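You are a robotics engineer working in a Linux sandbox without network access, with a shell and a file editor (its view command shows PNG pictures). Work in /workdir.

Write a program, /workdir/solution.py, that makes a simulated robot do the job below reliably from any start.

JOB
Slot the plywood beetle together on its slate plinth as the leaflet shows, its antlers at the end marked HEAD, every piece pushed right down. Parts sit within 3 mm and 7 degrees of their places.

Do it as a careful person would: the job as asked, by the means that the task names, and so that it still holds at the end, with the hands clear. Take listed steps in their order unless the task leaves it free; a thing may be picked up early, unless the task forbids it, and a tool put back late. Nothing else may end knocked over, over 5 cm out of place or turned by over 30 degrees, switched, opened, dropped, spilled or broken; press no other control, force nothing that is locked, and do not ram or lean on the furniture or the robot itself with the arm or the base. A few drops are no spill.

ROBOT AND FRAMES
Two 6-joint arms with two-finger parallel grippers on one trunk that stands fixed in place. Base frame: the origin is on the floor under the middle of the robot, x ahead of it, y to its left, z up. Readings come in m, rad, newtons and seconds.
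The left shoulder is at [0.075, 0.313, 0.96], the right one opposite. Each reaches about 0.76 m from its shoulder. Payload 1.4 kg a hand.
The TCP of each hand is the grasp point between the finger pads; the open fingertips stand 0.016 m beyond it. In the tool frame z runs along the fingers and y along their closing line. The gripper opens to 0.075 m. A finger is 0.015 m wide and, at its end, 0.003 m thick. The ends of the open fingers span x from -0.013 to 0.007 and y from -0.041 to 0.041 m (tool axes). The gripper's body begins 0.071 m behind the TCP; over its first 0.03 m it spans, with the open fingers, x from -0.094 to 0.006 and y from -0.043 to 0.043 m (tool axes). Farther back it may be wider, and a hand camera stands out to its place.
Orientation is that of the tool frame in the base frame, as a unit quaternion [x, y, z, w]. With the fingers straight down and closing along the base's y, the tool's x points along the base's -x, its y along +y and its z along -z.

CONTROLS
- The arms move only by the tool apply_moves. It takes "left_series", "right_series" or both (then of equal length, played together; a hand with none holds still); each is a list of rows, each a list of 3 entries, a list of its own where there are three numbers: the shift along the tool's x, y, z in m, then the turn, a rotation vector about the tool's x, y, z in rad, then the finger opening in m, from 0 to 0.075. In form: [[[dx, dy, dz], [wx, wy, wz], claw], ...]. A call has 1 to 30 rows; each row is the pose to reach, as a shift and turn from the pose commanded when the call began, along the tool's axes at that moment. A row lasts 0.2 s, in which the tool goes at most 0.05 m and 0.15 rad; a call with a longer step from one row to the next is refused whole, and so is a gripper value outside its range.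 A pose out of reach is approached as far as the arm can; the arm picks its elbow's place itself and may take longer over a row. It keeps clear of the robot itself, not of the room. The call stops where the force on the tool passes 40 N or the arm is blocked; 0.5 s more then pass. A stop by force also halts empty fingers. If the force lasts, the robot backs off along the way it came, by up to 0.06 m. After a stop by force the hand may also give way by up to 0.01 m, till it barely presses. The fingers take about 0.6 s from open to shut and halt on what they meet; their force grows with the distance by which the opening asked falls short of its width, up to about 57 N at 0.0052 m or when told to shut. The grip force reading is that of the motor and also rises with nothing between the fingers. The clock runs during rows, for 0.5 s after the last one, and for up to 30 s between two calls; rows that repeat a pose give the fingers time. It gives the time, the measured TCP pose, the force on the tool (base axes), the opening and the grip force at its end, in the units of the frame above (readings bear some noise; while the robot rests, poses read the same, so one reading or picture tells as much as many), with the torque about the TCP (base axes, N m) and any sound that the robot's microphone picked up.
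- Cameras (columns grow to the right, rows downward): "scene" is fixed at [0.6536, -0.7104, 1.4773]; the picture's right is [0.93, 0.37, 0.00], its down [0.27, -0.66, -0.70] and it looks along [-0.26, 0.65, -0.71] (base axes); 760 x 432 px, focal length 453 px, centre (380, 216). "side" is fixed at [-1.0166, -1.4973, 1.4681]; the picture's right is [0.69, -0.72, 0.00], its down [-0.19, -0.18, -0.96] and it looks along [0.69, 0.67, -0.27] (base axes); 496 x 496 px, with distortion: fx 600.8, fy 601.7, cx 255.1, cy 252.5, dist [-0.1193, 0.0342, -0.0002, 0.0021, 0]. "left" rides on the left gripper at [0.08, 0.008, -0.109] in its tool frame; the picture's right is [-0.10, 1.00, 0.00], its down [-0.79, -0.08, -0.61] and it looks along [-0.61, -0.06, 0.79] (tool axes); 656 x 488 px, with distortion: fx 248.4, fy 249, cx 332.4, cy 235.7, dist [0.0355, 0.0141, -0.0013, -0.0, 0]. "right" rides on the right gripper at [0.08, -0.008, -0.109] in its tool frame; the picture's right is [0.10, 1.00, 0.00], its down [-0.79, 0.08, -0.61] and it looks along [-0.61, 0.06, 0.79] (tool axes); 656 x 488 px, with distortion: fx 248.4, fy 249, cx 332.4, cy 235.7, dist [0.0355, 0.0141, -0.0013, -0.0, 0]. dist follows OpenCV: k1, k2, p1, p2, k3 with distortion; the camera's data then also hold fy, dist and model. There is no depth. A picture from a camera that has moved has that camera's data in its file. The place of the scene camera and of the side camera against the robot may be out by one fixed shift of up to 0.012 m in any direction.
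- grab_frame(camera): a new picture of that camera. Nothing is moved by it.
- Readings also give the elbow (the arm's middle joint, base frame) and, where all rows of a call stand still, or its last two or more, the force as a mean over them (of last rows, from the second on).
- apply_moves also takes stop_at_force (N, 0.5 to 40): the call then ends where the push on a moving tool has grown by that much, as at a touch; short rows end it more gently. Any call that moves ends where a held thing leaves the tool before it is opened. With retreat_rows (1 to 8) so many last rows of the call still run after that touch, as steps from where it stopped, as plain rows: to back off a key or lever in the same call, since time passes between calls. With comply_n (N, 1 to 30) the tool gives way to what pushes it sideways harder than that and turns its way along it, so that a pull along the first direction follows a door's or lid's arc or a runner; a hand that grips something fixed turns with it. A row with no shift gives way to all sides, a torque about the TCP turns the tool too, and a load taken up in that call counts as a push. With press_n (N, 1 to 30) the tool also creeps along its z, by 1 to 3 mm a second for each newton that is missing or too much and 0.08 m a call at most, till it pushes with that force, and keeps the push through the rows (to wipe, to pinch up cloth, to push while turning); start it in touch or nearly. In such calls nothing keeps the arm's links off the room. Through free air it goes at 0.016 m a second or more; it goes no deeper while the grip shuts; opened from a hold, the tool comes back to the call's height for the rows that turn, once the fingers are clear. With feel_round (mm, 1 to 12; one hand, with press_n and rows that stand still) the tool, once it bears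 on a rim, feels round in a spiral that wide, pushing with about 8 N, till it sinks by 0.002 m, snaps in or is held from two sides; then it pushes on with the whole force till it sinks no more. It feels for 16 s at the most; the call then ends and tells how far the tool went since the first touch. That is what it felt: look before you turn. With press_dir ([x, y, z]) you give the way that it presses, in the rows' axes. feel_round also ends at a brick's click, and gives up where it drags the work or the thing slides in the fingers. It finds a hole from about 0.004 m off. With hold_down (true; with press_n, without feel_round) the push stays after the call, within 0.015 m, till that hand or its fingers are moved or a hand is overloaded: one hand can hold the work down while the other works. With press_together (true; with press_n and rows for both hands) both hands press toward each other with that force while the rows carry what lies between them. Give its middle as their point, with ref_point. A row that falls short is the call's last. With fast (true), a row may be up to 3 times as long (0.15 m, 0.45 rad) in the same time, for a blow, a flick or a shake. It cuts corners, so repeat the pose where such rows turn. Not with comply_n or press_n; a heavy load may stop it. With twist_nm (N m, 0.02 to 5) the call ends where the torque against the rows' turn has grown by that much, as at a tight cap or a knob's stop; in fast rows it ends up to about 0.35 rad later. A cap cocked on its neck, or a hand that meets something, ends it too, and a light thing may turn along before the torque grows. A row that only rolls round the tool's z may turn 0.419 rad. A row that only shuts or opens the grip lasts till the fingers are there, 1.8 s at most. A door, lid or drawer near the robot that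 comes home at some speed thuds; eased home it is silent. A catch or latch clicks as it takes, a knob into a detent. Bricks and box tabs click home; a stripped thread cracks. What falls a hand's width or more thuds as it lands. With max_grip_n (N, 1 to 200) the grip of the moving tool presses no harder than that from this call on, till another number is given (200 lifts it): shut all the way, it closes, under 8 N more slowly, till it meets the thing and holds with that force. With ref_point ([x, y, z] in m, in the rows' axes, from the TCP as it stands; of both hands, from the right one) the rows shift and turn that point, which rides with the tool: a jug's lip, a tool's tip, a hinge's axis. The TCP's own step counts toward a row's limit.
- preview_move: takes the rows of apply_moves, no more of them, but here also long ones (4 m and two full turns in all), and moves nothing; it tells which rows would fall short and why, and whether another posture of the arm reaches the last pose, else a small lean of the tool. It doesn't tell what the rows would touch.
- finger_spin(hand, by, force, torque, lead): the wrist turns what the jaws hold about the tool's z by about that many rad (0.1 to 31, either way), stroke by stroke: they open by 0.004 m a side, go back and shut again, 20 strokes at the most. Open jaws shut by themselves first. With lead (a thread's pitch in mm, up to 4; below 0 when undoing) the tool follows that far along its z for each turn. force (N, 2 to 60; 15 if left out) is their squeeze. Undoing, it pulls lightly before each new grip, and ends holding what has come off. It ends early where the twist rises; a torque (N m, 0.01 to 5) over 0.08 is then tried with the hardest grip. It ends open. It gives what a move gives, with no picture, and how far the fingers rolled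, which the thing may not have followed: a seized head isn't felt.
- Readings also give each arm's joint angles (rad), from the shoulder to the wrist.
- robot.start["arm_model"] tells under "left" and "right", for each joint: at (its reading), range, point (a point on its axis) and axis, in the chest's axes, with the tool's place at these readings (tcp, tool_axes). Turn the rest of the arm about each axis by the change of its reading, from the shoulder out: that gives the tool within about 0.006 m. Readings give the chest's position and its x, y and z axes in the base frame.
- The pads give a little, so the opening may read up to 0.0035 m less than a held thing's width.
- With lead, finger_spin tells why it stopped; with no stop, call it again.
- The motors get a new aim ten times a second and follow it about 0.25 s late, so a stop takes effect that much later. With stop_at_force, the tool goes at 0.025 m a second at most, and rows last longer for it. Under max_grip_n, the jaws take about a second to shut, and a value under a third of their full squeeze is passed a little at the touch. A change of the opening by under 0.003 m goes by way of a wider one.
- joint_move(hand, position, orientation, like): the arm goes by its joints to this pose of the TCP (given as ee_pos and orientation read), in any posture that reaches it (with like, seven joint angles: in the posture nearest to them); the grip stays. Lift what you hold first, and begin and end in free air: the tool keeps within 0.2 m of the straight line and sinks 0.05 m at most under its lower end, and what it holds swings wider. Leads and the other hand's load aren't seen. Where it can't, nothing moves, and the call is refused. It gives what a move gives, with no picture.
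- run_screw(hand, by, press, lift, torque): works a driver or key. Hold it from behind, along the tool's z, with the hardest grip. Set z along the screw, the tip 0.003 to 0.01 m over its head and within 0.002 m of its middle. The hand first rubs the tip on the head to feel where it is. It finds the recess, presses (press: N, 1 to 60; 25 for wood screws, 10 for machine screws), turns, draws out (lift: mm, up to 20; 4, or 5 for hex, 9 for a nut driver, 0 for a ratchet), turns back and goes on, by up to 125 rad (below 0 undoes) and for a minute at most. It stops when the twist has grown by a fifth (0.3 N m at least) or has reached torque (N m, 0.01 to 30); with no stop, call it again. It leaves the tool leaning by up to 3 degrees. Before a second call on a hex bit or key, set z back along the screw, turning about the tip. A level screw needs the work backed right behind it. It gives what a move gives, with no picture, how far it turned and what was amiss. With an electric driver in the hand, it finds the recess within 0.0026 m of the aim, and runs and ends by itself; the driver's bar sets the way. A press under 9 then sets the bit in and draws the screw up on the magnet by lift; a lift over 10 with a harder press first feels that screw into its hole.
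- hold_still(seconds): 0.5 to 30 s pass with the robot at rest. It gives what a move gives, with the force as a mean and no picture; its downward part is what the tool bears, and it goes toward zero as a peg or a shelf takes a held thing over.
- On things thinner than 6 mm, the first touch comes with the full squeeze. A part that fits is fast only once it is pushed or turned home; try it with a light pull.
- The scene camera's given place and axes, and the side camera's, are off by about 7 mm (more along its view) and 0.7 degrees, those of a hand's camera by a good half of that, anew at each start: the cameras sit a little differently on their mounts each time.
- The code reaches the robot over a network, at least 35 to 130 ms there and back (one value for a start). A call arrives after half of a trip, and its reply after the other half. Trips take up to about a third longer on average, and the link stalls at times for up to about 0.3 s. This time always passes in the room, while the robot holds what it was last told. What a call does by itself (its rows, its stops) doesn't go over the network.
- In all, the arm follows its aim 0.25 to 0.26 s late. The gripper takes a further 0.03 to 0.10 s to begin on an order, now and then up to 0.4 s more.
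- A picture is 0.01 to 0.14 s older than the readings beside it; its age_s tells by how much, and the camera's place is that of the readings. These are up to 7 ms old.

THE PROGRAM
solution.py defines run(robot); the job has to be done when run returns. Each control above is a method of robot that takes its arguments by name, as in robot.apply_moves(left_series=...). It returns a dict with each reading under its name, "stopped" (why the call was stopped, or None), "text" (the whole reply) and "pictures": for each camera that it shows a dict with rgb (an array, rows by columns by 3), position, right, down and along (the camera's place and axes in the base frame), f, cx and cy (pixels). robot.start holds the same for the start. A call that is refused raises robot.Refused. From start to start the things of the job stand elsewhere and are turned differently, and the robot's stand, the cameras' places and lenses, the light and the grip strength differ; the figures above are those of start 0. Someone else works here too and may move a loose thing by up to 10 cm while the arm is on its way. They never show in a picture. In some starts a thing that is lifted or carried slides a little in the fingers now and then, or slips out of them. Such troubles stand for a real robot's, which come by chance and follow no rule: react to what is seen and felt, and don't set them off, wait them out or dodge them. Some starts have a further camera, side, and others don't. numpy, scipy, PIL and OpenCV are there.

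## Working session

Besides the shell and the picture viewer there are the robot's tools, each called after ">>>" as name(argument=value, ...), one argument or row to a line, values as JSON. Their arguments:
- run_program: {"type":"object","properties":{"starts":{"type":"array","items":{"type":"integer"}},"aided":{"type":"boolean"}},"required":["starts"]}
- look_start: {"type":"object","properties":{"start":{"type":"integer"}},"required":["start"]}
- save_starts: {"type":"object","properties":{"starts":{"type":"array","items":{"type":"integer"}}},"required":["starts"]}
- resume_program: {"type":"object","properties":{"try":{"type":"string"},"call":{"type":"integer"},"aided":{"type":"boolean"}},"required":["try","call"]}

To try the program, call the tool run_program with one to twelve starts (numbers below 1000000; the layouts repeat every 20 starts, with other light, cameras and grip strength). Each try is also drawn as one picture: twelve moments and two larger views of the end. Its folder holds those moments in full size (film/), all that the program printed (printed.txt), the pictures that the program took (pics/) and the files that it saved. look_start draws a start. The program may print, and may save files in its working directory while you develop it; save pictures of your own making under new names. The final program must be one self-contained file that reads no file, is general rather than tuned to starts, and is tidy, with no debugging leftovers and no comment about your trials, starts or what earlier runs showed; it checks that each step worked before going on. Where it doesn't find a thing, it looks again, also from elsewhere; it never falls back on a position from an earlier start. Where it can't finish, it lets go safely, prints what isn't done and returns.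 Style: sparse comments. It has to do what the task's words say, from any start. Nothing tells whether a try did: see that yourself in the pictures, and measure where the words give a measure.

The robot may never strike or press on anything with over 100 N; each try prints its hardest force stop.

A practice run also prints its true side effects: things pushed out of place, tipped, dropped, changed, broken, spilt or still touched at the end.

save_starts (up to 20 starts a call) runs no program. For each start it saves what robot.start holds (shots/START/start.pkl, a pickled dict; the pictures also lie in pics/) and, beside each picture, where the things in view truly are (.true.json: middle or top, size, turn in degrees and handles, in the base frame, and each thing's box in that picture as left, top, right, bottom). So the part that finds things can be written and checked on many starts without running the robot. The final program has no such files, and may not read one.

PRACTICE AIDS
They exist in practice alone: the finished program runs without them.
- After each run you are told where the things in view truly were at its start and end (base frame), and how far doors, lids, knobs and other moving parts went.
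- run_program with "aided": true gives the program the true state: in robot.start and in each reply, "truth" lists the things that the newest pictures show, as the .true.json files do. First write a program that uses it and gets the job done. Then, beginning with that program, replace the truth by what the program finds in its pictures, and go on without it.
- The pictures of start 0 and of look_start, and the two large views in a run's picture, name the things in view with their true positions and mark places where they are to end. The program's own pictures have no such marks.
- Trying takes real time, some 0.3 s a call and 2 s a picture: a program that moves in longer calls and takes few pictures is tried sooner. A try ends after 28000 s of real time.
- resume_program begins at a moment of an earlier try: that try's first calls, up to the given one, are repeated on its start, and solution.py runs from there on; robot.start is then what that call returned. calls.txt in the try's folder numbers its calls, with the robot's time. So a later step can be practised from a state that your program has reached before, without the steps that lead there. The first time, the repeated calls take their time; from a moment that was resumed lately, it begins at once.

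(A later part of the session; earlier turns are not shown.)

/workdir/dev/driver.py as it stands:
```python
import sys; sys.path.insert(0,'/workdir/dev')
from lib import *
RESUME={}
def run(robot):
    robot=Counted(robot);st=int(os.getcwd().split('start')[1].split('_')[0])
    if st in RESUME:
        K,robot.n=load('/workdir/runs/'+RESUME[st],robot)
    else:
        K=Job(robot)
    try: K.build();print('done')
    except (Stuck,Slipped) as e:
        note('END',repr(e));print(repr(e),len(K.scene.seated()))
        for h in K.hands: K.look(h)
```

```bash
cd /workdir; cat src/f_belief.py src/d_chain.py dev/lib.py dev/sm dev/lg dev/ed.py dev/ov.py
```

```text
class Node:
    """A frame that rides on another one; the belief holds how far it is off its nominal place."""

    def __init__(self, belief, parent, local, sd, solid=None, name=""):
        self.belief, self.solid, self.name = belief, solid, name
        self.at = belief.grow(np.ones(6))
        belief.nodes.append(self)
        self.put(parent, local, sd)

    def put(self, parent, local, sd, pose=None):
        self.parent, self.local = parent, local
        off = 0 if pose is None else untwist(inv(parent.pose @ local) @ pose)
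        self.belief.reset(self.at, sd, off)

    def loosen(self, sd):
        self.belief.P[self.at, self.at] += np.diag(sd ** 2)

    @property
    def off(self):
        return self.belief.x[self.at]

    @property
    def sd(self):
        return np.sqrt(np.diag(self.belief.P)[self.at])

    def support(self):
        return self.parent.pose @ self.local, self.parent.motion.copy()

    def refresh(self):
        nominal, self.motion = self.support()
        self.pose = nominal @ twist(self.off)
        self.motion[:, self.at] += adjoint(frame(nominal[:3, :3], self.pose[:3, 3]))


class Room:
    parent, pose = None, np.eye(4)

    def __init__(self, size):
        self.motion = np.zeros((6, size))


class Belief:
    """One Gaussian over the errors of the arms and of all poses, updated by matching edges."""

    SIZE = 200

    def __init__(self):
        self.x, self.P = np.zeros(self.SIZE), np.zeros((self.SIZE, self.SIZE))
        self.room, self.nodes, self.used = Room(self.SIZE), [], 0
        self.rng = np.random.default_rng(0)

    def grow(self, sd, mean=0):
        at = slice(self.used, self.used + len(sd))
        self.used = at.stop
        self.x[at], self.P[at, at] = mean, np.diag(np.square(sd))
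        return at

    def reset(self, at, sd, mean=0):
        self.P[at], self.P[:, at] = 0, 0
        self.x[at], self.P[at, at] = mean, np.diag(sd ** 2)
        self.refresh()

    def fade(self, at, keep, sd):
        self.x[at] *= keep
        self.P[at] *= keep
        self.P[:, at] *= keep
        self.P[at, at] += np.diag((1 - keep ** 2) * sd ** 2)

    def refresh(self, x=None):
        if x is not None:
            self.x = x.copy()
        done, todo = {self.room}, self.nodes
        while todo:
            for node in todo:
                if node.parent in done:
                    node.refresh()
                    done.add(node)
            todo = [node for node in todo if node not in done]

    def supposing(self, camera, body, pose):
        """The likeliest state in which the camera sees the body as if it stood at this pose."""
        A = adjoint(inv(body.pose)) @ (body.motion - camera.motion)
        S = A @ self.P @ A.T + np.diag(spread((1, 1, 30), (8, 8, 0.5)) ** 2)
        return self.x + self.P @ A.T @ np.linalg.solve(S, untwist(inv(body.pose) @ pose))

    def draw(self, scale=1.0):
        values, vectors = np.linalg.eigh(self.P)
        return self.x + scale * vectors @ (np.sqrt(values.clip(0)) * self.rng.normal(size=self.SIZE))

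    def match(self, view, camera, bodies, wanted, start=None, blur=10.0):
        """Fit the state to one picture, without taking the result over."""
        prior, result = self.x, Match(self.x, self.P)
        x = prior if start is None else start
        for _ in range(5):
            self.refresh(x)
            view.pose = camera.pose
            index, local, uv, normal, jump = view.edge_points(bodies, wanted)[:5]
            if len(index) < 12:
                break
            seen, first, group = np.unique(index, return_index=True, return_inverse=True)
            seen = [bodies[i] for i in seen]
            world = np.vstack([carry(b.pose, p) for b, p in zip(seen, np.split(local, first[1:]))])
            P = carry(inv(view.pose), world)
            g = view.f / P[:, 2:] * np.c_[normal, -(normal * P[:, :2]).sum(1) / P[:, 2]] @ view.pose[:3, :3].T
            rows = np.c_[g, np.cross(world, g)]
            outer = rows[:, :, None] * rows[:, None, :]
            A = np.vstack([b.motion - camera.motion for b in seen])
            PA = self.P @ A.T
            S = A @ PA + block_diag(*[adjoint(b.pose) * EDGE_BIAS ** 2 @ adjoint(b.pose).T for b in seen])
            own = np.array([S[k:k + 6, k:k + 6] for k in range(0, len(S), 6)])
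            width = np.clip(1.3 * np.sqrt((outer * own[group]).sum((1, 2)) + 0.5), 0.7, blur)
            blur = width.max()
            offset, quality = view.candidates(uv, normal, jump, 2 * blur + 2, 2.0 if blur > 5 else 1.0)
            y0, y = A @ (prior - x), np.zeros(len(S))
            for shrink in (1, 1, 0.8, 0.8, 0.65, 0.5, 0.5, 0.4, 0.4, 0.4):
                s = np.maximum(width * shrink, 0.65)
                miss = offset - (rows * y.reshape(-1, 6)[group]).sum(1)[:, None]
                w = quality * np.exp(-0.5 * (miss / s[:, None]) ** 2)
                w /= w.sum(1, keepdims=True) + 0.3
                trust = 1 / (0.25 + 1.0 * s * s)
                H = block_diag(*np.add.reduceat(outer * (trust * w.sum(1))[:, None, None], first))
                b = np.add.reduceat(rows * (trust * (w * offset).sum(1))[:, None], first).ravel()
                gain = np.eye(len(S)) + H @ S
                pull = np.linalg.solve(gain, b - H @ y0)
                y = y0 + S @ pull
            x = prior + PA @ pull
            if blur < 1.8:
                hits = np.add.reduceat(w.sum(1), first)
                result = Match(x, self.P - PA @ np.linalg.solve(gain, H) @ PA.T, pull @ S @ pull,
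                               dict(zip(seen, zip(hits, np.bincount(group)))))
                break
            blur = max(0.45 * blur, 1.5)
        self.refresh(prior)
        return result

    def accept(self, match):
        self.P = (match.P + match.P.T) / 2
        self.refresh(match.x)


class Match:
    def __init__(self, x, P, strain=0.0, edges=None):
        self.x, self.P, self.edges = x, P, edges or {}
        self.score = sum(hits - 0.28 * count for hits, count in self.edges.values()) - strain / 2

    def count(self, *bodies):
        return sum(self.edges.get(body, (0, 0))[1] for body in bodies)

    def share(self, *bodies):
        return sum(self.edges.get(body, (0, 0))[0] for body in bodies) / max(self.count(*bodies), 1)


EDGE_BIAS = spread(0.12, 0.08)
def spin(axis, angle):
    T = np.zeros(np.shape(angle) + (4, 4))
    i, j = (axis + 1) % 3, (axis + 2) % 3
    T[..., axis, axis] = T[..., 3, 3] = 1
    T[..., i, i] = T[..., j, j] = np.cos(angle)
    T[..., j, i] = np.sin(angle)
    T[..., i, j] = -np.sin(angle)
    return T


class Chain:
    """Closed-form kinematics of one arm: azimuth, three pitches, wrist yaw and roll."""

    AXES = (2, 1, 1, 1, 2, 0)

    def __init__(self, start, side):
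        model = start["arm_model"][side]
        self.real = [i for i, axis in enumerate(model["axis"]) if np.any(axis)]
        chest = frame(np.array(start["chest axes"]).T, start["chest position"])
        point = carry(chest, model["point"])[self.real]
        axis = (np.array(model["axis"]) @ chest[:3, :3].T)[self.real]
        tool = chest @ frame(Rotation.from_matrix(np.array(model["tool_axes"]).T).as_matrix(), model["tcp"])
        wrist = point[5] + axis[5] * ((point[4] - point[5]) @ axis[5])
        self.upper, self.fore, self.link = np.linalg.norm(np.diff([*point[1:4], wrist], axis=0), axis=1)
        self.root = np.r_[point[0, :2], point[1, 2]]
        self.out = np.linalg.norm(point[1] - self.root)
        self.wrist = carry(inv(tool), wrist)
        self.tool = frame(np.array([-Z, Y, X]).T) @ frame(p=-self.wrist)
        self.steps = [self.root, self.out * X, self.upper * X, self.fore * X, self.link * X, 0 * X]
        self.sign = np.ones(6)
        home = self.solve(tool)
        own = [T[:3, k] for T, k in zip(self.frames(home), self.AXES)]
        self.sign = np.sign((own * axis).sum(1))
        self.zero = home - self.sign * np.array(model["at"])[self.real]
        self.limits = np.sort(self.zero[:, None] + self.sign[:, None] * np.array(model["range"])[self.real], 1)
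        self.limits[2, 0] = max(self.limits[2, 0], 0.03)

    def frames(self, q):
        T, out = np.eye(4), []
        for k, (step, axis) in enumerate(zip(self.steps, self.AXES)):
            T = T @ frame(p=step) @ spin(axis, q[..., k])
            out.append(T)
        return out

    def pose(self, q):
        return self.frames(q)[-1] @ self.tool

    def solve(self, T):
        wrist = T[..., :3, :3] @ self.wrist + T[..., :3, 3] - self.root
        azimuth = np.arctan2(wrist[..., 1], wrist[..., 0])
        R = (spin(2, -azimuth) @ T)[..., :3, :3]
        pitch = np.arctan2(-R[..., 2, 2], R[..., 0, 2])
        yaw = np.arcsin(R[..., 1, 2].clip(-1, 1))
        roll = np.arctan2(R[..., 1, 0], R[..., 1, 1])
        r = np.hypot(wrist[..., 0], wrist[..., 1]) - self.out - self.link * np.cos(pitch)
        h = wrist[..., 2] + self.link * np.sin(pitch)
        a, b, d = self.upper, self.fore, np.hypot(r, h)
        elbow = np.arccos(((d * d - a * a - b * b) / (2 * a * b)).clip(-1, 1))
        shoulder = np.arctan2(-h, r) - np.arctan2(b * np.sin(elbow), a + b * np.cos(elbow))
        return np.stack([azimuth, shoulder, elbow, pitch - shoulder - elbow, yaw, roll], -1)

    def spare(self, q):
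        """How much farther the elbow could stretch the arm."""
        return (self.upper + self.fore) * (1 - np.cos(q[..., 2].clip(0) / 2))

    def slack(self, q):
        return np.minimum(q - self.limits[:, 0], self.limits[:, 1] - q).min(-1)

    def jacobian(self, q):
        frames = self.frames(q)
        tip = (frames[-1] @ self.tool)[:3, 3]
        return np.array([np.r_[np.cross(T[:3, k], tip - T[:3, 3]), T[:3, k]] for T, k in zip(frames, self.AXES)]).T

    def load(self, q):
        """Rough gravity torque on each joint."""
        frames = self.frames(q)
        masses = ((1, 0.13, 1.4), (2, 0.12, 1.0), (4, 0, 0.8), (5, 0.08, 0.8))
        return np.array([sum(9.81 * kg * np.cross(Z, carry(frames[i], along * X) - T[:3, 3]) @ T[:3, axis]
                             for i, along, kg in masses if i >= j) for j, (T, axis) in enumerate(zip(frames, self.AXES))])
import glob as _g,os,sys,pickle,json,time
os.environ.setdefault('OMP_NUM_THREADS','1');os.environ.setdefault('OPENBLAS_NUM_THREADS','1')
for _f in sorted(_g.glob('/workdir/src/[a-z]_*.py')): exec(compile(open(_f).read(),_f,'exec'))
from vw import g,sheet,lab
np.set_printoptions(precision=2,suppress=True,linewidth=200)
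class Fake:
    def __init__(s,st): s.start=pickle.load(open(f'/workdir/shots/{st}/start.pkl','rb'))
def truth(st): return json.load(open(f'/workdir/shots/{st}/pics/000_scene.true.json'))['things']
def overlay(v,bodies,wanted,z=2,crop=None,p=.7):
    u,vv=np.meshgrid(np.arange(v.w*z)/z,np.arange(v.h*z)/z)
    U=np.stack([u,vv],-1)
    if crop: U=U[int(crop[1]*z):int(crop[3]*z),int(crop[0]*z):int(crop[2]*z)]
    im=np.ascontiguousarray(g((255*v.sample(U)**(1/GAMMA)).clip(0,255)[:,:,::-1],p))
    if wanted:
        uv=v.edge_points(bodies,wanted,3)[2]
        if crop: uv=uv-crop[:2]
        for a in uv: cv2.circle(im,tuple(np.round(a*z*16).astype(int)),8,(0,255,0),-1,cv2.LINE_AA,4)
    return im
def yawof(T): return np.arctan2(T[1,0],T[0,0])/DEG
LAY={0:(0,0),1:(0,-50),2:(-50,0),3:(-150,0),4:(-200,0),5:(-50,-50),6:(-150,50),7:(-50,50),8:(-50,-50),9:(-50,50),10:(-50,50),11:(-100,0),12:(0,50),13:(-100,50),14:(-150,0),15:(-100,0),16:(-50,-50),17:(-50,-50),18:(-100,0),19:(0,0)}
PL={0:(.522,.025,-163),1:(.534,-.021,101),2:(.474,.017,-83),3:(.405,.01,-100),4:(.319,.029,70),5:(.495,-.029,-113),6:(.377,.069,-87),7:(.469,.128,171),8:(.491,-.039,-80),9:(.49,.071,-114),10:(.47,.051,31),11:(.419,.044,26),12:(.548,.075,-99),13:(.468,.078,-91),14:(.392,.005,-93),15:(.426,.015,-88),16:(.478,-.094,-178),17:(.467,.003,-177),18:(.39,.008,-93),19:(.522,.07,-165)}
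def ideal(st):
    S=Scene(Fake(st));ox,oy=LAY[st]
    S.racks[0].put(S.bench,frame(p=[.545+ox*MM,-.279+oy*MM,0]),ANYWHERE*0);S.racks[1].put(S.bench,frame(p=[.545+ox*MM,.3025+oy*MM,0]),ANYWHERE*0)
    S.plinth.put(S.bench,frame(turn(Z*PL[st][2]*DEG),[*PL[st][:2],0]),ANYWHERE*0)
    for s in S.slabs: s.found=True
    return S
COUNT=[0];LOGF=[None];T0=time.time()
class Counted:
    def __init__(s,r,n=0): s.r,s.n,s.start,s.last=r,n,r.start,None
    def __getattr__(s,k):
        f=getattr(s.r,k)
        if k=='Refused': return f
        def call(**a):
            s.n+=1;s.last=r=f(**a)
            t=' '.join(l[:110] for l in r['text'].split('\n') if l.strip() and not l.strip().startswith(('clock','left_','right_','chest','stops so far','truth')) and 'joints allow' not in l)
            if k!='grab_frame' and (t or r.get('stopped')): note('!!',k,s.n,t[:200] or r.get('stopped'))
            return r
        return call
REG={}
for _n,_k in KINDS.items(): REG['k'+_n]=_k;REG['s'+_n]=_k.solid
class _P(pickle.Pickler):
    def persistent_id(s,o):
        if isinstance(o,(Counted,Fake)): return 'robot'
        if isinstance(o,(Kind,Solid)): return next((n for n,v in REG.items() if v is o),None)
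def dump(o,path): _P(open(path,'wb')).dump(o)
def load(path,robot=None):
    u=pickle.Unpickler(open(path,'rb'));u.persistent_load=lambda n:robot if n=='robot' else REG[n];return u.load()
def show(K,h,v,tag='',z=1.5,crop=None):
    S=K.scene;v.pose=h.camera.pose;th=S.things()
    if crop is None:
        f=h.other.piece or h.piece
        c=np.array([330,160]) if f is None or f is h.piece else v.project(carry(inv(v.pose),f.pose[:3,3])).clip((200,150),(456,338))
        crop=(int(c[0])-200,int(c[1])-150,int(c[0])+200,int(c[1])+150)
    return lab(overlay(v,S.bodies(th),th,z=z,crop=crop),tag)
def note(*w):
    if LOGF[0] is None: LOGF[0]=open('log.txt','w')
    if w[0]=='before look':
        COUNT[0]+=1;_,K,h,v=w;tag=sys._getframe(2).f_code.co_name;dump((K,h,{k:x for k,x in v.picture.items()},tag),'k%03d.pkl'%COUNT[0]);return
    if w[0]=='checkpoint':
        K=w[1];k=len(K.scene.seated());n=K.hands[0].robot.n;dump((K,n),'c%02d.pkl'%k);w=('#####',k,'call',n,'cpu %.0f'%time.process_time())
    if w[0]=='look':
        _,K,h,v,m=w;tag=sys._getframe(2).f_code.co_name;th=K.scene.things();held=h.piece or h.other.piece
        low=['%s %.2f/%d'%(b.name,m.share(b),m.count(b)) for b in th if m.count(b)>40 and m.share(b)<.35]
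        w=('LOOK',COUNT[0],h.side[0],tag,'%.2f/%d'%(m.share(*th),m.count(*th)))+(('held %.2f/%d'%(m.share(held),m.count(held)),held.off/MM) if held else ())+tuple(low)
        tr=h.robot.last.get('truth') if getattr(h.robot,'last',None) else None
        if tr and held:
            c=carry(held.pose,[held.kind.outline[:,0].mean()*0,0,held.kind.height*MM/2]);d=min((np.array(t['centre'])-c for t in tr),key=np.linalg.norm);w+=('true',d/MM)
    with np.printoptions(precision=1): print('%4d'%(time.time()-T0),*w,file=LOGF[0],flush=True)
def relook(run,i,**k):
    K,h,pic,tag=load(f'/workdir/runs/{run}/k{i:03d}.pkl');v=View(pic);m=K.fit(h,v);return K,h,v,m,tag
#!/bin/bash
for d in /workdir/runs/$1*; do echo "== $(basename $d) $(tail -n1 $d/log.txt | cut -c1-5)s $(grep '#####' $d/log.txt | tail -n1 | cut -c11-)"
awk 'function out(){if(n)printf "%s p%d w%d%s | ",n,p,w,x} /=====/{out(); s=$0; sub(/.*===== /,"",s); split(s,a," "); n=a[1]; if(s~/False/)n=n"(relay)"; if(match(s,/lean -?[1-9][0-9]*/))n=n"/"substr(s,RSTART+5,RLENGTH-5); p=0;w=0;x=""} / peck /{p++} /wiggled/{w++} /refit/{x=x" R"} END{out();print ""}' $d/log.txt; grep -E '!!|END|not seated' $d/log.txt | grep -v 'arm was blocked' | cut -c1-150 | head -4; done
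#!/bin/bash
grep -v 'None [a-z]* joints allow' /workdir/runs/$1*/log.txt | cut -c1-${2:-170}
def sub(f,a,b,n=1):
    f='/workdir/'+f;s=open(f).read();assert s.count(a)>=1,(f,a);open(f,'w').write(s.replace(a,b) if n==0 else s.replace(a,b,n))
def span(f,a,b,new):
    f='/workdir/'+f;s=open(f).read();i=s.index(a);j=s.index(b,i+1) if b else len(s);open(f,'w').write(s[:i]+new+s[j:])
from lib import *
run=[r for r in sorted(os.listdir('/workdir/runs')) if r.startswith(sys.argv[1])][0];ims=[]
for i in sys.argv[2:]:
    full=i.endswith('f');K,h,v,m,tag=relook(run,int(i.rstrip('f')))
    ims.append(show(K,h,v,'%s %s %s'%(i,h.side,tag),**(dict(z=.92,crop=(0,0,656,488)) if full else {})))
sheet(ims,2 if len(ims)<5 else 3)
```

```bash
cd /workdir; cp dev/driver.py solution.py; dev/sm 024; dev/lg 024_start200 150 | awk '/===== antlers/{p=1} /===== head/{p=0} p' | tail -60
```

```text
== 024_start200 1540 s  16 call 562 cpu 81
leg/3 p5 w1 R R R R R R | leg/9 p5 w5 R R | leg/3 p2 w2 R | spine(relay) p0 w0 | spine p1 w0 | large p1 w0 | large/6 p1 w0 | large p1 w0 | middle p1 w0 | middle p1 w0 R | neck/3 p1 w0 | tail p1 w0 | antlers p7 w0 | head p2 w0 R | wing p3 w0 R | wing/3 p1 w0 R | name p2 w0 | 
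== 024_start201 1419 s  12 call 436 cpu 119
leg p2 w0 | leg p1 w3 R | leg/3 p1 w1 | spine(relay) p0 w0 | spine p1 w0 R | large p2 w0 | large/3 p1 w0 | large p1 w0 | middle p3 w0 | middle p4 w0 | neck/3 p7 w0 R R R R R R R R R R R R R | tail p1 w0 R | antlers p1 w0 R R R R | head(relay) p0 w0 | 
1155 not seated [-0.   0.   0.   2.1  1.4 -2.9]
1230 not seated [ 0.1 -0.6  0.  -4.3 -5.   0.1]
1333 not seated [-0.2 -0.7  1.3 14.5 50.9  8.9]
1409 END Stuck('the head piece cannot be brought to its seat')
== 024_start205 1402 s  16 call 499 cpu 77
leg p2 w2 | leg p1 w4 R | leg p1 w5 | spine/6 p1 w0 | large p1 w0 R | large p1 w0 | large/3 p3 w0 | middle p1 w0 | middle p1 w0 | neck p1 w0 R | tail p1 w0 R | antlers/3 p0 w0 | antlers/3 p1 w0 R R R R R R R | head p1 w0 | wing p3 w0 | wing p2 w0 | name p2 w4 | 
 961 !! apply_moves 355 stopped in row 3 (left hand): the force on the tool passed its limit at 40 N (the readings are from after the 
1001 not seated [ 0.   0.4 -0.6 17.8 -0.1  8.6]
== 024_start207 1497 s  16 call 531 cpu 99
leg p1 w2 R R R | leg p5 w1 R R R R R R R | leg p2 w3 R | spine/3 p2 w2 | large p1 w0 | large p1 w0 | large/6 p1 w0 R | middle p1 w0 | middle p1 w0 | neck p1 w0 R | tail p1 w0 | antlers/6 p1 w0 R R | head p2 w0 R | wing p1 w1 | wing p1 w0 | name(relay) p0 w0 | name p2 w0 | 
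 444 !! apply_moves 157 stopped in row 4 (right hand): the force on the tool passed its limit at 40 N (the readings are from after the
== 024_start208 1437 s  16 call 472 cpu 81
leg p2 w6 | leg p1 w2 R | leg p1 w3 R | spine/6 p1 w0 | large p1 w0 | large p1 w0 | large p1 w0 | middle p1 w0 | middle/3 p1 w0 | neck p1 w0 R | tail(relay) p0 w0 R | tail p1 w0 | antlers/9 p1 w0 | head p2 w0 | wing p2 w2 R R R | wing p1 w0 R | name p1 w3 | 
== 024_start216 1465 s  16 call 520 cpu 79
leg p1 w2 R | leg p4 w4 R | leg p1 w2 R | spine/6 p1 w0 | large p1 w0 | large p6 w4 | large/6 p1 w0 | middle p1 w0 | middle p1 w0 | neck p1 w0 R | tail p1 w1 R | antlers p1 w0 | head(relay) p0 w0 R | head p2 w0 | wing p1 w0 R | wing p1 w0 R | name p1 w1 | 
== 024_start217 1333 s  16 call 492 cpu 67
leg p1 w3 R | leg p2 w1 R | leg p2 w3 R | spine/9 p1 w0 | large p2 w0 R R | large p3 w0 R | large/6 p3 w0 | middle p1 w0 | middle p1 w0 R | neck p1 w0 | tail p1 w0 R | antlers/9 p1 w0 | head p1 w0 R | wing p1 w0 R | wing p1 w0 R | name p1 w2 | 
 985 !! apply_moves 362 left hand out of reach, approached as far as the arm can: row 4 (row 4: the arm would meet the other arm; shor
== 024_start219 1620 s  13 call 525 cpu 72
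leg/3 p2 w1 R R | leg/9 p1 w1 R | leg/3 p5 w5 R | spine(relay) p0 w0 | spine p6 w0 | large p1 w0 R | large/6 p1 w0 | large p1 w0 | middle p1 w0 | middle p1 w0 R | neck/3 p1 w0 R | tail p1 w0 R | antlers p14 w0 | antlers p1 w0 | head p1 w0 | wing p1 w0 R R R | 
1592 not seated [   0.     3.5   13.2 -136.3    8.1   89.6]
1615 END Stuck('the wing case does not stay down')
1067 ===== antlers left True cost 8.7 lean 0 tilt 22 [22.6 -7.1 56.9] EDGE 33
1074 LOOK 81 l grasp 0.61/861
1076 grasp miss [-0.4 -0.  -6.6] [-0.5 -0.4  1.3  0.   0.  -0.3]
1078 grasp miss [-0.7  0.6 -0.8] [-0.8 -0.3 -4.   0.   0.  -0.3]
1080 in [-1.6 -1.2 -2.1] [-0.2  0.9  0.2]
1083 width 0.0144
1090 watch 4.5 [ 0.4 -1.4  1.7  0.3 -0.1 -0.2]
1098 LOOK 82 r observe 0.62/708 held 0.61/66 [ 0.1  0.4 -0.  10.4 -1.4 -8.9] true [  1.7 -16.4  -2. ]
1101 LOOK 83 l observe 0.62/1026 held 0.55/188 [ 0.   0.5 -0.3  1.3 -4.3 -6.2] true [  1.4 -15.7  -1.5]
1106 peck [-0.9  2.6 21.3  0.5  1.1  5.7] [-0.1 -0.1  2.1] [-1.3  0.3 -4.6  0.   0.  -0.3]
1109 LOOK 84 l enter 0.64/1097 held 0.55/186 [ 0.   0.6 -0.3  2.  -5.2 -6.9] true [  0.8 -16.7  -1.6]
1109 seen [-0.7  2.6 20.7  2.3 -1.6  2.8]
1114 peck [-1.4  0.4 22.1 -2.1  1.2  3.5] [ 0.4 -0.2  1.7] [-0.2  2.1 -4.6  0.   0.   1. ]
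1117 LOOK 85 r enter 0.63/687 held 0.63/58 [ 0.1  0.6 -0.5  3.6 -5.  -6.9] true [  1.3 -16.3  -1.8]
1120 LOOK 86 l enter 0.64/1109 held 0.56/183 [ 0.1  0.7 -0.4  3.2 -5.7 -7. ] true [  1.3 -16.4  -1.7]
1120 seen [-0.9  0.2 21.8 -1.6  1.3  3.7]
1124 peck [-0.6 -0.9 20.  -5.1  3.3 -1.1] [-0.1  0.1  1.8] [-0.4  2.4 -4.6  0.   0.   2.9]
1127 LOOK 87 l enter 0.64/1121 held 0.57/184 [ 0.1  0.7 -0.4  2.9 -6.8 -7.4] true [  1.1 -17.   -1.8]
1127 seen [-0.9 -1.  19.9 -4.   3.4 -1.2]
1132 peck [ 0.5  0.2 21.3 -2.5  3.5 -1.1] [ 1.6 -0.9  2.2] [-1.6  2.4 -4.6  0.   0.   2.2]
1135 LOOK 88 l enter 0.64/1110 held 0.55/182 [ 0.1  0.7 -0.4  2.6 -7.1 -7.6] true [  1.4 -16.3  -1.9]
1135 seen [ 0.3  0.7 21.  -3.1  2.4 -1.8]
1140 peck [ 0.4 -0.7 20.5 -5.1  4.6 -1.5] [ 0.2 -0.2  2.4] [-1.4  2.5 -4.6  0.   0.   1.4]
1142 LOOK 89 r enter 0.62/661 held 0.62/55 [ 0.1  0.5 -0.5  5.1 -7.1 -7.4] true [  1.1 -16.5  -2.1]
1145 LOOK 90 l enter 0.65/1126 held 0.58/184 [ 0.2  0.7 -0.4  2.7 -7.6 -7.5] true [  0.9 -15.8  -2. ]
1145 seen [ 0.1 -1.  20.2 -5.1  4.5 -0.7]
1150 peck [ 1.3 -0.4 20.9 -5.6  2.9 -1.1] [ 0.5 -1.5  2. ] [-1.6  2.2 -4.6  0.   0.   1. ]
1152 LOOK 91 l enter 0.64/1106 held 0.55/182 [ 0.2  0.7 -0.4  3.1 -7.7 -7.5] true [  0.8 -16.1  -1.6]
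1152 seen [ 1.3 -0.  20.9 -4.3  2.9 -1.5]
1158 peck [-0.2 -0.6 18.4 -3.   2.3  1.3] [ 1.7 -1.2  2.7] [-1.   1.4 -4.6  0.   0.   0.3]
1161 LOOK 92 l enter 0.65/1127 held 0.58/183 [ 0.2  0.8 -0.4  3.3 -7.9 -7.3] true [  0.9 -16.4  -2.1]
1161 seen [-0.2 -0.7 18.3 -2.1  2.9  1.4]
1163 down [-0.4 -0.3 14.1 -1.6 -0.9 -0.2] [ 0.6 -0.7  1.4]
1164 down [ 0.4  0.9 11.   0.7 -2.4 -1.6] [ 0.8 -0.9  2.4]
1166 down [ 0.9 -0.2  8.   0.5 -2.  -1.9] [ 0.4 -0.9  2.1]
1169 pressed [  0.7  -7.9  -3.2 -26.3   3.5  -9. ] [ 7.7 -1.1  9.1]
1175 LOOK 93 r settled 0.62/571 held 0.62/41 [ 0.2  0.5  0.4  5.7 -8.1 -7.5] true [  1.5 -15.2  -2.9]
1175 seen [  0.6  -2.2   0.5 -10.   -0.3  -3. ]
1181 LOOK 94 r stays 0.62/671
1181 seated? antlers [-0.2 -0.7  0.   1.1 -0.3 -3.7] 0.63 92
1181 ##### 12 call 441 cpu 66
```

```bash
cd /workdir; dev/lg 024_start219 150 | awk '/===== wing/{p=1} p' | tail -70; cat dev/toy.py
```

```text
1504 ===== wing case right True cost 2.8 lean 0 tilt 30 [-15.8   0.   47.4] 
1512 refit wing case 4.4 0.32 [-0.2  0.   0.  -1.9  0.2 -0.2]
1512 LOOK 117 r grasp 0.51/1203 wing case 0.32/125
1515 grasp miss [-2.5  3.4  3.7] [  3.4  -8.   -4.9   0.    0.  -14. ]
1516 grasp miss [-0.5  1.3  0.2] [  1.4  -5.3  -1.9   0.    0.  -14. ]
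1518 width 0.0051
1530 watch 3.3 [ 0.1 -1.   1.   1.4 -0.4  0.2]
1537 LOOK 118 l observe 0.57/2018 held 0.61/128 [-1.5  0.  -1.  -0.6  4.   0.1] leg arch 0.32/54 true [ 8.4 -3.  -1.7]
1540 LOOK 119 r observe 0.60/2052 held 0.42/73 [-1.6  0.  -0.6 -0.7  2.1 -0.5] true [ 8.6 -3.  -1.8]
1544 peck [ 0.3 -1.3 18.9 -7.1  8.9  3.9] [2.5 1.2 3.1] [  1.   -4.3  -1.8   0.    0.  -14. ]
1548 down [  2.9  10.6   9.8  28.8 -13.6  12.1] [1.1 1.3 3.9]
1550 down [  1.4  15.2   6.4  42.9 -24.2  28.8] [2.3 6.6 3.8]
1553 down [  1.9  11.6   6.8  60.2 -21.8  35.3] [2.5 7.3 2.8]
1556 pressed [-2.6 17.3 -2.7 85.5  3.8 39. ] [-7.5 -3.1 12.1]
1563 LOOK 120 l settled 0.55/1922 held 0.60/116 [-2.6  0.  -1.6 -0.7  3.1 -0.2] spine 0.12/76 true [ 8.7 -1.9 -0.9]
1563 seen [ 0.3 14.4  2.4 94.1 -9.3 28.1]
1575 refit wing case 19.9 0.56 [ -0.4   2.2   3.9 -61.2  19.9  23.1]
1575 LOOK 121 l stays 0.58/2000
1575 seated? wing case [  -1.1    1.4    7.1 -104.8   32.8   54.3] 0.56 109
1581 LOOK 122 r stays 0.59/1876
1581 seated? wing case [   0.2    3.3   12.6 -131.     9.9   90.2] 0.52 153
1585 LOOK 123 l stays 0.57/2003
1585 seated? wing case [   0.2    3.3   12.6 -131.1    9.6   90.1] 0.60 130
1585 watch 1.6 [ 0.7 -0.8  0.8  0.9  0.2 -0.4]
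1592 LOOK 124 r stays 0.58/1534
1592 seated? wing case [   0.     3.5   13.2 -136.3    8.1   89.6] 0.46 202
1592 not seated [   0.     3.5   13.2 -136.3    8.1   89.6]
1599 refit wing case 59.6 0.55 [  -0.1   -0.8    0.8 -106.8   -8.9    8.2]
1599 LOOK 125 r grasp 0.58/1969
1604 grasp miss [ -4.5 -11.1  10.5] [  8.    4.6  -1.8   0.    0.  -14. ]
1608 grasp miss [ -0.7   6.5 -11.5] [ -1.2   1.9   6.6   0.    0.  -14. ]
1611 grasp miss [  9.7 -11.1  -2.7] [  2.5   5.6  -2.6   0.    0.  -14. ]
1613 width 0.0
1615 END Stuck('the wing case does not stay down')
1618 LOOK 126 l run 0.52/2036 wing case 0.14/126 large rib 0.16/44
1620 LOOK 127 r run 0.49/2040 wing case 0.05/117 large rib 0.27/136 antlers 0.20/54
from lib import *
class Toy:
    class Refused(Exception): pass
    def __init__(s,st,events=None):
        s.start=Fake(st).start;s.S=ideal(st);s.cmd={h.side:h.chain.pose(h.q) for h in s.S.hands};s.w={k:.075 for k in s.cmd};s.n=0;s.events=events or (lambda s:None);s.rng=np.random.default_rng(0)
        s.H={h.side:h for h in s.S.hands}
    def reply(s,stopped=None):
        r=dict(stopped=stopped,text='')
        for k,h in s.H.items():
            T=h.chain.pose(h.q);r.update({k+'_ee_pos':T[:3,3].tolist(),k+'_orientation':Rotation.from_matrix(T[:3,:3]).as_quat().tolist(),k+'_width':s.w[k],k+'_ft_force':[0,0,0],k+'_joint angles':[0]*7})
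            for pair in (h.fingers,h.masks):
                for f,sg in zip(pair,(-1,1)): f.local=frame(p=sg*s.w[k]/2*Y)
        return r
    def floor(s,p):
        loc=inv(s.S.plinth.pose)@p.pose
        for name,seat in sum(STEPS,[]):
            if name==p.name and np.linalg.norm((loc-seat)[:2,3])<.013: return (s.S.plinth.pose@seat)[2,3]
        z=ground(s.S,p.pose[None,:3,3])[0]
        return z if z==z else .746
    def goto(s,h,T):
        q=h.chain.solve(T)
        if h.chain.slack(q)<0 or q[2]<0.01: note('TOY out of reach',q)
        q0=h.q;f=s.floor(h.piece) if h.piece else 0;z0=h.piece.pose[2,3] if h.piece else 0
        h.tool.q=h.q.clip(q-FRICTION,q+FRICTION);h.tool.lean=np.tanh((q-h.q)/(.5*FRICTION));s.S.belief.refresh()
        if h.piece:
            z=h.piece.pose[2,3]
            if z<f or (z0<f+.001 and (h.chain.pose(q)[2,3]<h.chain.pose(q0)[2,3])):
                h.tool.q=q0+(h.q-q0)*np.clip((z0-f)/max(z0-z,1e-6),0,1)*(z0>f+.001);s.S.belief.refresh()
    def apply_moves(s,max_grip_n=None,**a):
        (k,rows),=a.items();k=k[:-7];h=s.H[k];o=s.cmd[k];last=o;assert 1<=len(rows)<=30
        for d,w,c in rows:
            T=o@twist(np.r_[d,w]);st=untwist(inv(last)@T);assert np.linalg.norm(st[:3])<.05 and np.linalg.norm(st[3:])<.15 and 0<=c<=.075;last=T
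            s.goto(h,T)
            if c<.005 and not h.piece and s.w[k]>.005:
                for p in s.S.pieces:
                    if p.kind.distance(carry(inv(p.pose)@h.pose,[[0,0,.01]]))[0]<.006:
                        G=grasps(p.name)[0];Skills.take_up(None,h,p,G[np.abs(G-inv(p.pose)@h.pose)[:,:3].__mul__([1,1,1,30]).sum((1,2)).argmin()]);break
            if c>.008 and h.piece:
                p=h.piece;h.piece=None
                if p.parent is h.tool:
                    T2=frame(turn(Z*yawof(p.pose)*DEG),[*p.pose[:2,3],s.floor(p)]);L=inv(s.S.plinth.pose)@T2;L=min([L+0]*0+[w for n,se in sum(STEPS,[]) if n==p.name for w in (se,se@spin(2,np.pi)) if np.abs(w-L)[:3].__mul__([1,1,1,30]).max()<.45] or [L],key=lambda w:np.abs(w-L).sum());p.put(s.S.plinth,L,IN_GROOVE);p.place='seated'
            s.w[k]=max(c,h.piece.pinch.width-.0005 if h.piece else 0)
        s.cmd[k]=last;s.n+=1;s.events(s);return s.reply()
    def joint_move(s,hand,position,orientation,like):
        s.cmd[hand]=frame(Rotation.from_quat(orientation).as_matrix(),position);s.goto(s.H[hand],s.cmd[hand]);return s.reply()
    def hold_still(s,seconds): return s.reply()
    def grab_frame(s,camera):
        h=s.H[camera];T=h.chain.pose(h.q)@h.camera.local;p=dict(s.start['pictures'][camera],position=T[:3,3],right=T[:3,0],down=T[:3,1],along=T[:3,2],dist=[0]*5);p['fy']=p['f']
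        v=View(p);v.pose=h.camera.pose;B=s.S.slabs+s.S.pieces+[b for x in s.S.hands for b in x.fingers+[x.palm]]+[s.S.bench]
        big=copy(v);big.f,big.c,big.w,big.h=2*v.f,2*v.c+.5,2*v.w,2*v.h
        ids,_,col,_=big.render(B);im=cv2.resize(np.nan_to_num(col,nan=200)[ids].astype(np.float32),(v.w,v.h),interpolation=cv2.INTER_AREA)
        p['rgb']=(cv2.GaussianBlur(im,(0,0),.6)+s.rng.normal(size=im.shape)*2).clip(0,255).astype(np.uint8)
        return dict(pictures={camera:p},text='',stopped=None)
if __name__=='__main__':
    os.makedirs('/tmp/toy'+sys.argv[1],exist_ok=True);os.chdir('/tmp/toy'+sys.argv[1])
    K=Job(Counted(Toy(int(sys.argv[1]))))
    try: K.build();print('done')
    except (Stuck,Slipped) as e: print(repr(e))
```

```bash
cd /workdir; ls runs/026*/ | head -20; ls -t dev/*.py | head -5; cat $(ls -t dev/*.py | head -3) | head -120
```

```text
runs/026_start200/:
calls.txt
exp.pkl
film
film.png
pics
printed.txt
solution.py

runs/026_start219/:
calls.txt
exp.pkl
film
film.png
pics
printed.txt
solution.py
dev/toy.py
dev/lib.py
dev/q2.py
dev/d2.py
dev/q3.py
from lib import *
class Toy:
    class Refused(Exception): pass
    def __init__(s,st,events=None):
        s.start=Fake(st).start;s.S=ideal(st);s.cmd={h.side:h.chain.pose(h.q) for h in s.S.hands};s.w={k:.075 for k in s.cmd};s.n=0;s.events=events or (lambda s:None);s.rng=np.random.default_rng(0)
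        s.H={h.side:h for h in s.S.hands}
    def reply(s,stopped=None):
        r=dict(stopped=stopped,text='')
        for k,h in s.H.items():
            T=h.chain.pose(h.q);r.update({k+'_ee_pos':T[:3,3].tolist(),k+'_orientation':Rotation.from_matrix(T[:3,:3]).as_quat().tolist(),k+'_width':s.w[k],k+'_ft_force':[0,0,0],k+'_joint angles':[0]*7})
            for pair in (h.fingers,h.masks):
                for f,sg in zip(pair,(-1,1)): f.local=frame(p=sg*s.w[k]/2*Y)
        return r
    def floor(s,p):
        loc=inv(s.S.plinth.pose)@p.pose
        for name,seat in sum(STEPS,[]):
            if name==p.name and np.linalg.norm((loc-seat)[:2,3])<.013: return (s.S.plinth.pose@seat)[2,3]
        z=ground(s.S,p.pose[None,:3,3])[0]
        return z if z==z else .746
    def goto(s,h,T):
        q=h.chain.solve(T)
        if h.chain.slack(q)<0 or q[2]<0.01: note('TOY out of reach',q)
        q0=h.q;f=s.floor(h.piece) if h.piece else 0;z0=h.piece.pose[2,3] if h.piece else 0
        h.tool.q=h.q.clip(q-FRICTION,q+FRICTION);h.tool.lean=np.tanh((q-h.q)/(.5*FRICTION));s.S.belief.refresh()
        if h.piece:
            z=h.piece.pose[2,3]
            if z<f or (z0<f+.001 and (h.chain.pose(q)[2,3]<h.chain.pose(q0)[2,3])):
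                h.tool.q=q0+(h.q-q0)*np.clip((z0-f)/max(z0-z,1e-6),0,1)*(z0>f+.001);s.S.belief.refresh()
    def apply_moves(s,max_grip_n=None,**a):
        (k,rows),=a.items();k=k[:-7];h=s.H[k];o=s.cmd[k];last=o;assert 1<=len(rows)<=30
        for d,w,c in rows:
            T=o@twist(np.r_[d,w]);st=untwist(inv(last)@T);assert np.linalg.norm(st[:3])<.05 and np.linalg.norm(st[3:])<.15 and 0<=c<=.075;last=T
            s.goto(h,T)
            if c<.005 and not h.piece and s.w[k]>.005:
                for p in s.S.pieces:
                    if p.kind.distance(carry(inv(p.pose)@h.pose,[[0,0,.01]]))[0]<.006:
                        G=grasps(p.name)[0];Skills.take_up(None,h,p,G[np.abs(G-inv(p.pose)@h.pose)[:,:3].__mul__([1,1,1,30]).sum((1,2)).argmin()]);break
            if c>.008 and h.piece:
                p=h.piece;h.piece=None
                if p.parent is h.tool:
                    T2=frame(turn(Z*yawof(p.pose)*DEG),[*p.pose[:2,3],s.floor(p)]);L=inv(s.S.plinth.pose)@T2;L=min([L+0]*0+[w for n,se in sum(STEPS,[]) if n==p.name for w in (se,se@spin(2,np.pi)) if np.abs(w-L)[:3].__mul__([1,1,1,30]).max()<.45] or [L],key=lambda w:np.abs(w-L).sum());p.put(s.S.plinth,L,IN_GROOVE);p.place='seated'
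            s.w[k]=max(c,h.piece.pinch.width-.0005 if h.piece else 0)
        s.cmd[k]=last;s.n+=1;s.events(s);return s.reply()
    def joint_move(s,hand,position,orientation,like):
        s.cmd[hand]=frame(Rotation.from_quat(orientation).as_matrix(),position);s.goto(s.H[hand],s.cmd[hand]);return s.reply()
    def hold_still(s,seconds): return s.reply()
    def grab_frame(s,camera):
        h=s.H[camera];T=h.chain.pose(h.q)@h.camera.local;p=dict(s.start['pictures'][camera],position=T[:3,3],right=T[:3,0],down=T[:3,1],along=T[:3,2],dist=[0]*5);p['fy']=p['f']
        v=View(p);v.pose=h.camera.pose;B=s.S.slabs+s.S.pieces+[b for x in s.S.hands for b in x.fingers+[x.palm]]+[s.S.bench]
        big=copy(v);big.f,big.c,big.w,big.h=2*v.f,2*v.c+.5,2*v.w,2*v.h
        ids,_,col,_=big.render(B);im=cv2.resize(np.nan_to_num(col,nan=200)[ids].astype(np.float32),(v.w,v.h),interpolation=cv2.INTER_AREA)
        p['rgb']=(cv2.GaussianBlur(im,(0,0),.6)+s.rng.normal(size=im.shape)*2).clip(0,255).astype(np.uint8)
        return dict(pictures={camera:p},text='',stopped=None)
if __name__=='__main__':
    os.makedirs('/tmp/toy'+sys.argv[1],exist_ok=True);os.chdir('/tmp/toy'+sys.argv[1])
    K=Job(Counted(Toy(int(sys.argv[1]))))
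    try: K.build();print('done')
    except (Stuck,Slipped) as e: print(repr(e))
import glob as _g,os,sys,pickle,json,time
os.environ.setdefault('OMP_NUM_THREADS','1');os.environ.setdefault('OPENBLAS_NUM_THREADS','1')
for _f in sorted(_g.glob('/workdir/src/[a-z]_*.py')): exec(compile(open(_f).read(),_f,'exec'))
from vw import g,sheet,lab
np.set_printoptions(precision=2,suppress=True,linewidth=200)
class Fake:
    def __init__(s,st): s.start=pickle.load(open(f'/workdir/shots/{st}/start.pkl','rb'))
def truth(st): return json.load(open(f'/workdir/shots/{st}/pics/000_scene.true.json'))['things']
def overlay(v,bodies,wanted,z=2,crop=None,p=.7):
    u,vv=np.meshgrid(np.arange(v.w*z)/z,np.arange(v.h*z)/z)
    U=np.stack([u,vv],-1)
    if crop: U=U[int(crop[1]*z):int(crop[3]*z),int(crop[0]*z):int(crop[2]*z)]
    im=np.ascontiguousarray(g((255*v.sample(U)**(1/GAMMA)).clip(0,255)[:,:,::-1],p))
    if wanted:
        uv=v.edge_points(bodies,wanted,3)[2]
        if crop: uv=uv-crop[:2]
        for a in uv: cv2.circle(im,tuple(np.round(a*z*16).astype(int)),8,(0,255,0),-1,cv2.LINE_AA,4)
    return im
def yawof(T): return np.arctan2(T[1,0],T[0,0])/DEG
LAY={0:(0,0),1:(0,-50),2:(-50,0),3:(-150,0),4:(-200,0),5:(-50,-50),6:(-150,50),7:(-50,50),8:(-50,-50),9:(-50,50),10:(-50,50),11:(-100,0),12:(0,50),13:(-100,50),14:(-150,0),15:(-100,0),16:(-50,-50),17:(-50,-50),18:(-100,0),19:(0,0)}
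PL={0:(.522,.025,-163),1:(.534,-.021,101),2:(.474,.017,-83),3:(.405,.01,-100),4:(.319,.029,70),5:(.495,-.029,-113),6:(.377,.069,-87),7:(.469,.128,171),8:(.491,-.039,-80),9:(.49,.071,-114),10:(.47,.051,31),11:(.419,.044,26),12:(.548,.075,-99),13:(.468,.078,-91),14:(.392,.005,-93),15:(.426,.015,-88),16:(.478,-.094,-178),17:(.467,.003,-177),18:(.39,.008,-93),19:(.522,.07,-165)}
def ideal(st):
    S=Scene(Fake(st));ox,oy=LAY[st]
    S.racks[0].put(S.bench,frame(p=[.545+ox*MM,-.279+oy*MM,0]),ANYWHERE*0);S.racks[1].put(S.bench,frame(p=[.545+ox*MM,.3025+oy*MM,0]),ANYWHERE*0)
    S.plinth.put(S.bench,frame(turn(Z*PL[st][2]*DEG),[*PL[st][:2],0]),ANYWHERE*0)
    for s in S.slabs: s.found=True
    return S
COUNT=[0];LOGF=[None];T0=time.time()
class Counted:
    def __init__(s,r,n=0): s.r,s.n,s.start,s.last=r,n,r.start,None
    def __getattr__(s,k):
        f=getattr(s.r,k)
        if k=='Refused': return f
        def call(**a):
            s.n+=1;s.last=r=f(**a)
            t=' '.join(l[:110] for l in r['text'].split('\n') if l.strip() and not l.strip().startswith(('clock','left_','right_','chest','stops so far','truth')) and 'joints allow' not in l)
            if k!='grab_frame' and (t or r.get('stopped')): note('!!',k,s.n,t[:200] or r.get('stopped'))
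            return r
        return call
REG={}
for _n,_k in KINDS.items(): REG['k'+_n]=_k;REG['s'+_n]=_k.solid
class _P(pickle.Pickler):
    def persistent_id(s,o):
        if isinstance(o,(Counted,Fake)): return 'robot'
        if isinstance(o,(Kind,Solid)): return next((n for n,v in REG.items() if v is o),None)
def dump(o,path): _P(open(path,'wb')).dump(o)
def load(path,robot=None):
    u=pickle.Unpickler(open(path,'rb'));u.persistent_load=lambda n:robot if n=='robot' else REG[n];return u.load()
def show(K,h,v,tag='',z=1.5,crop=None):
    S=K.scene;v.pose=h.camera.pose;th=S.things()
    if crop is None:
        f=h.other.piece or h.piece
        c=np.array([330,160]) if f is None or f is h.piece else v.project(carry(inv(v.pose),f.pose[:3,3])).clip((200,150),(456,338))
        crop=(int(c[0])-200,int(c[1])-150,int(c[0])+200,int(c[1])+150)
    return lab(overlay(v,S.bodies(th),th,z=z,crop=crop),tag)
def note(*w):
    if LOGF[0] is None: LOGF[0]=open('log.txt','w')
    if w[0]=='before look':
        COUNT[0]+=1;_,K,h,v=w;tag=sys._getframe(2).f_code.co_name;dump((K,h,{k:x for k,x in v.picture.items()},tag),'k%03d.pkl'%COUNT[0]);return
    if w[0]=='checkpoint':
        K=w[1];k=len(K.scene.seated());n=K.hands[0].robot.n;dump((K,n),'c%02d.pkl'%k);w=('#####',k,'call',n,'cpu %.0f'%time.process_time())
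    if w[0]=='look':
```

View /workdir/start0/pics/000_side.png

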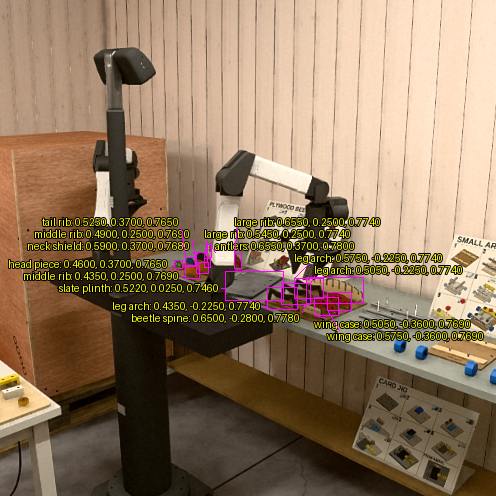

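View /workdir/start0/pics/000_scene.png

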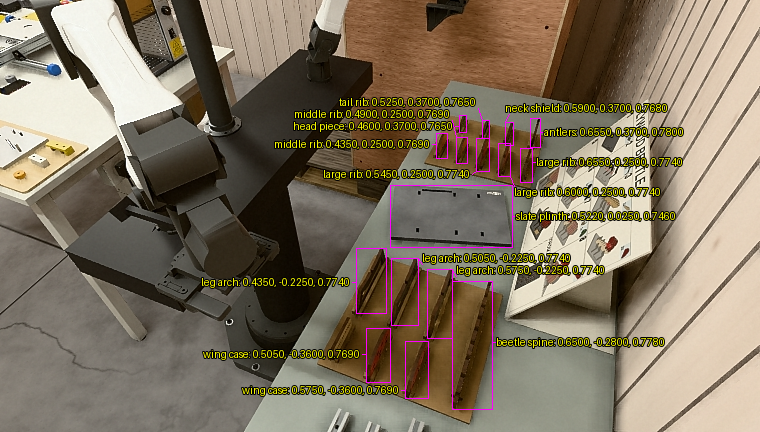

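```bash
cd /workdir; cat runs/026_start200/solution.py
```

```text
import sys; sys.path.insert(0,'/workdir/dev')
from lib import *
VAR={'A':[20,15,10,5,0],'B':[20,15,10,6,3.5,2,1,.4,0],'C':[20,15,10,8.5,7,5.5,4,2.5,1,0],'D':[20,10,0],'E':[20,15,10,9,8,7,6,5,4,3.5,3,2.5,2,1.5,1,.5,0]}
def run(robot):
    robot=Counted(robot);K=Job(robot);L=[];rng=np.random.default_rng(0);room=Obstacles(ideal(0))
    for h in K.hands:
        k=0;h.swing(h.chain.solve(frame(DOWN,(.33,.3*h.outward,1.0))))
        while k<12:
            G=frame(turn(Y*rng.uniform(-.3,.1))@turn(Z*rng.uniform(-1.6,1.6))@turn(Y*rng.uniform(-.3,.3))@DOWN,(rng.uniform(.42,.6),.25*h.outward,.89))
            q=h.tool.joints_for(np.array([G,lifted(G,.03)]))
            if h.chain.spare(q).min()<.008 or h.chain.slack(q).min()<.1 or room.clearance(carry(G,gripper_points(.075)))<.029: continue
            k+=1
            if not h.swing(q[1],rest=1): return
            for tag in list(rng.permutation(list(VAR)))*2:
                hs=np.array(VAR[tag])*MM;start=lifted(G,hs[0])
                a,b=h.aiming([start,G],0*h.q);sense=np.where(b-a<-.001,-1,1);extra=sense*(RUN_IN-np.abs(b-a)).clip(0)
                path=h.aiming([lifted(G,z) for z in hs],sense)-np.outer(hs/hs[0],extra)
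                back=h.tool.joints_for(np.array(between(h.pose,start,.01)))[:-1]
                if not h.follow([*back,path[0],*path],rest=1): return
                L.append((h.side,k,str(tag),h.q.copy(),h.aim.copy(),h.command.copy(),(h.pose-G)[:3,3]))
            pickle.dump(L,open('exp.pkl','wb'))
        h.swing(h.chain.solve(frame(DOWN,(.3,.4*h.outward,1.0))))
```

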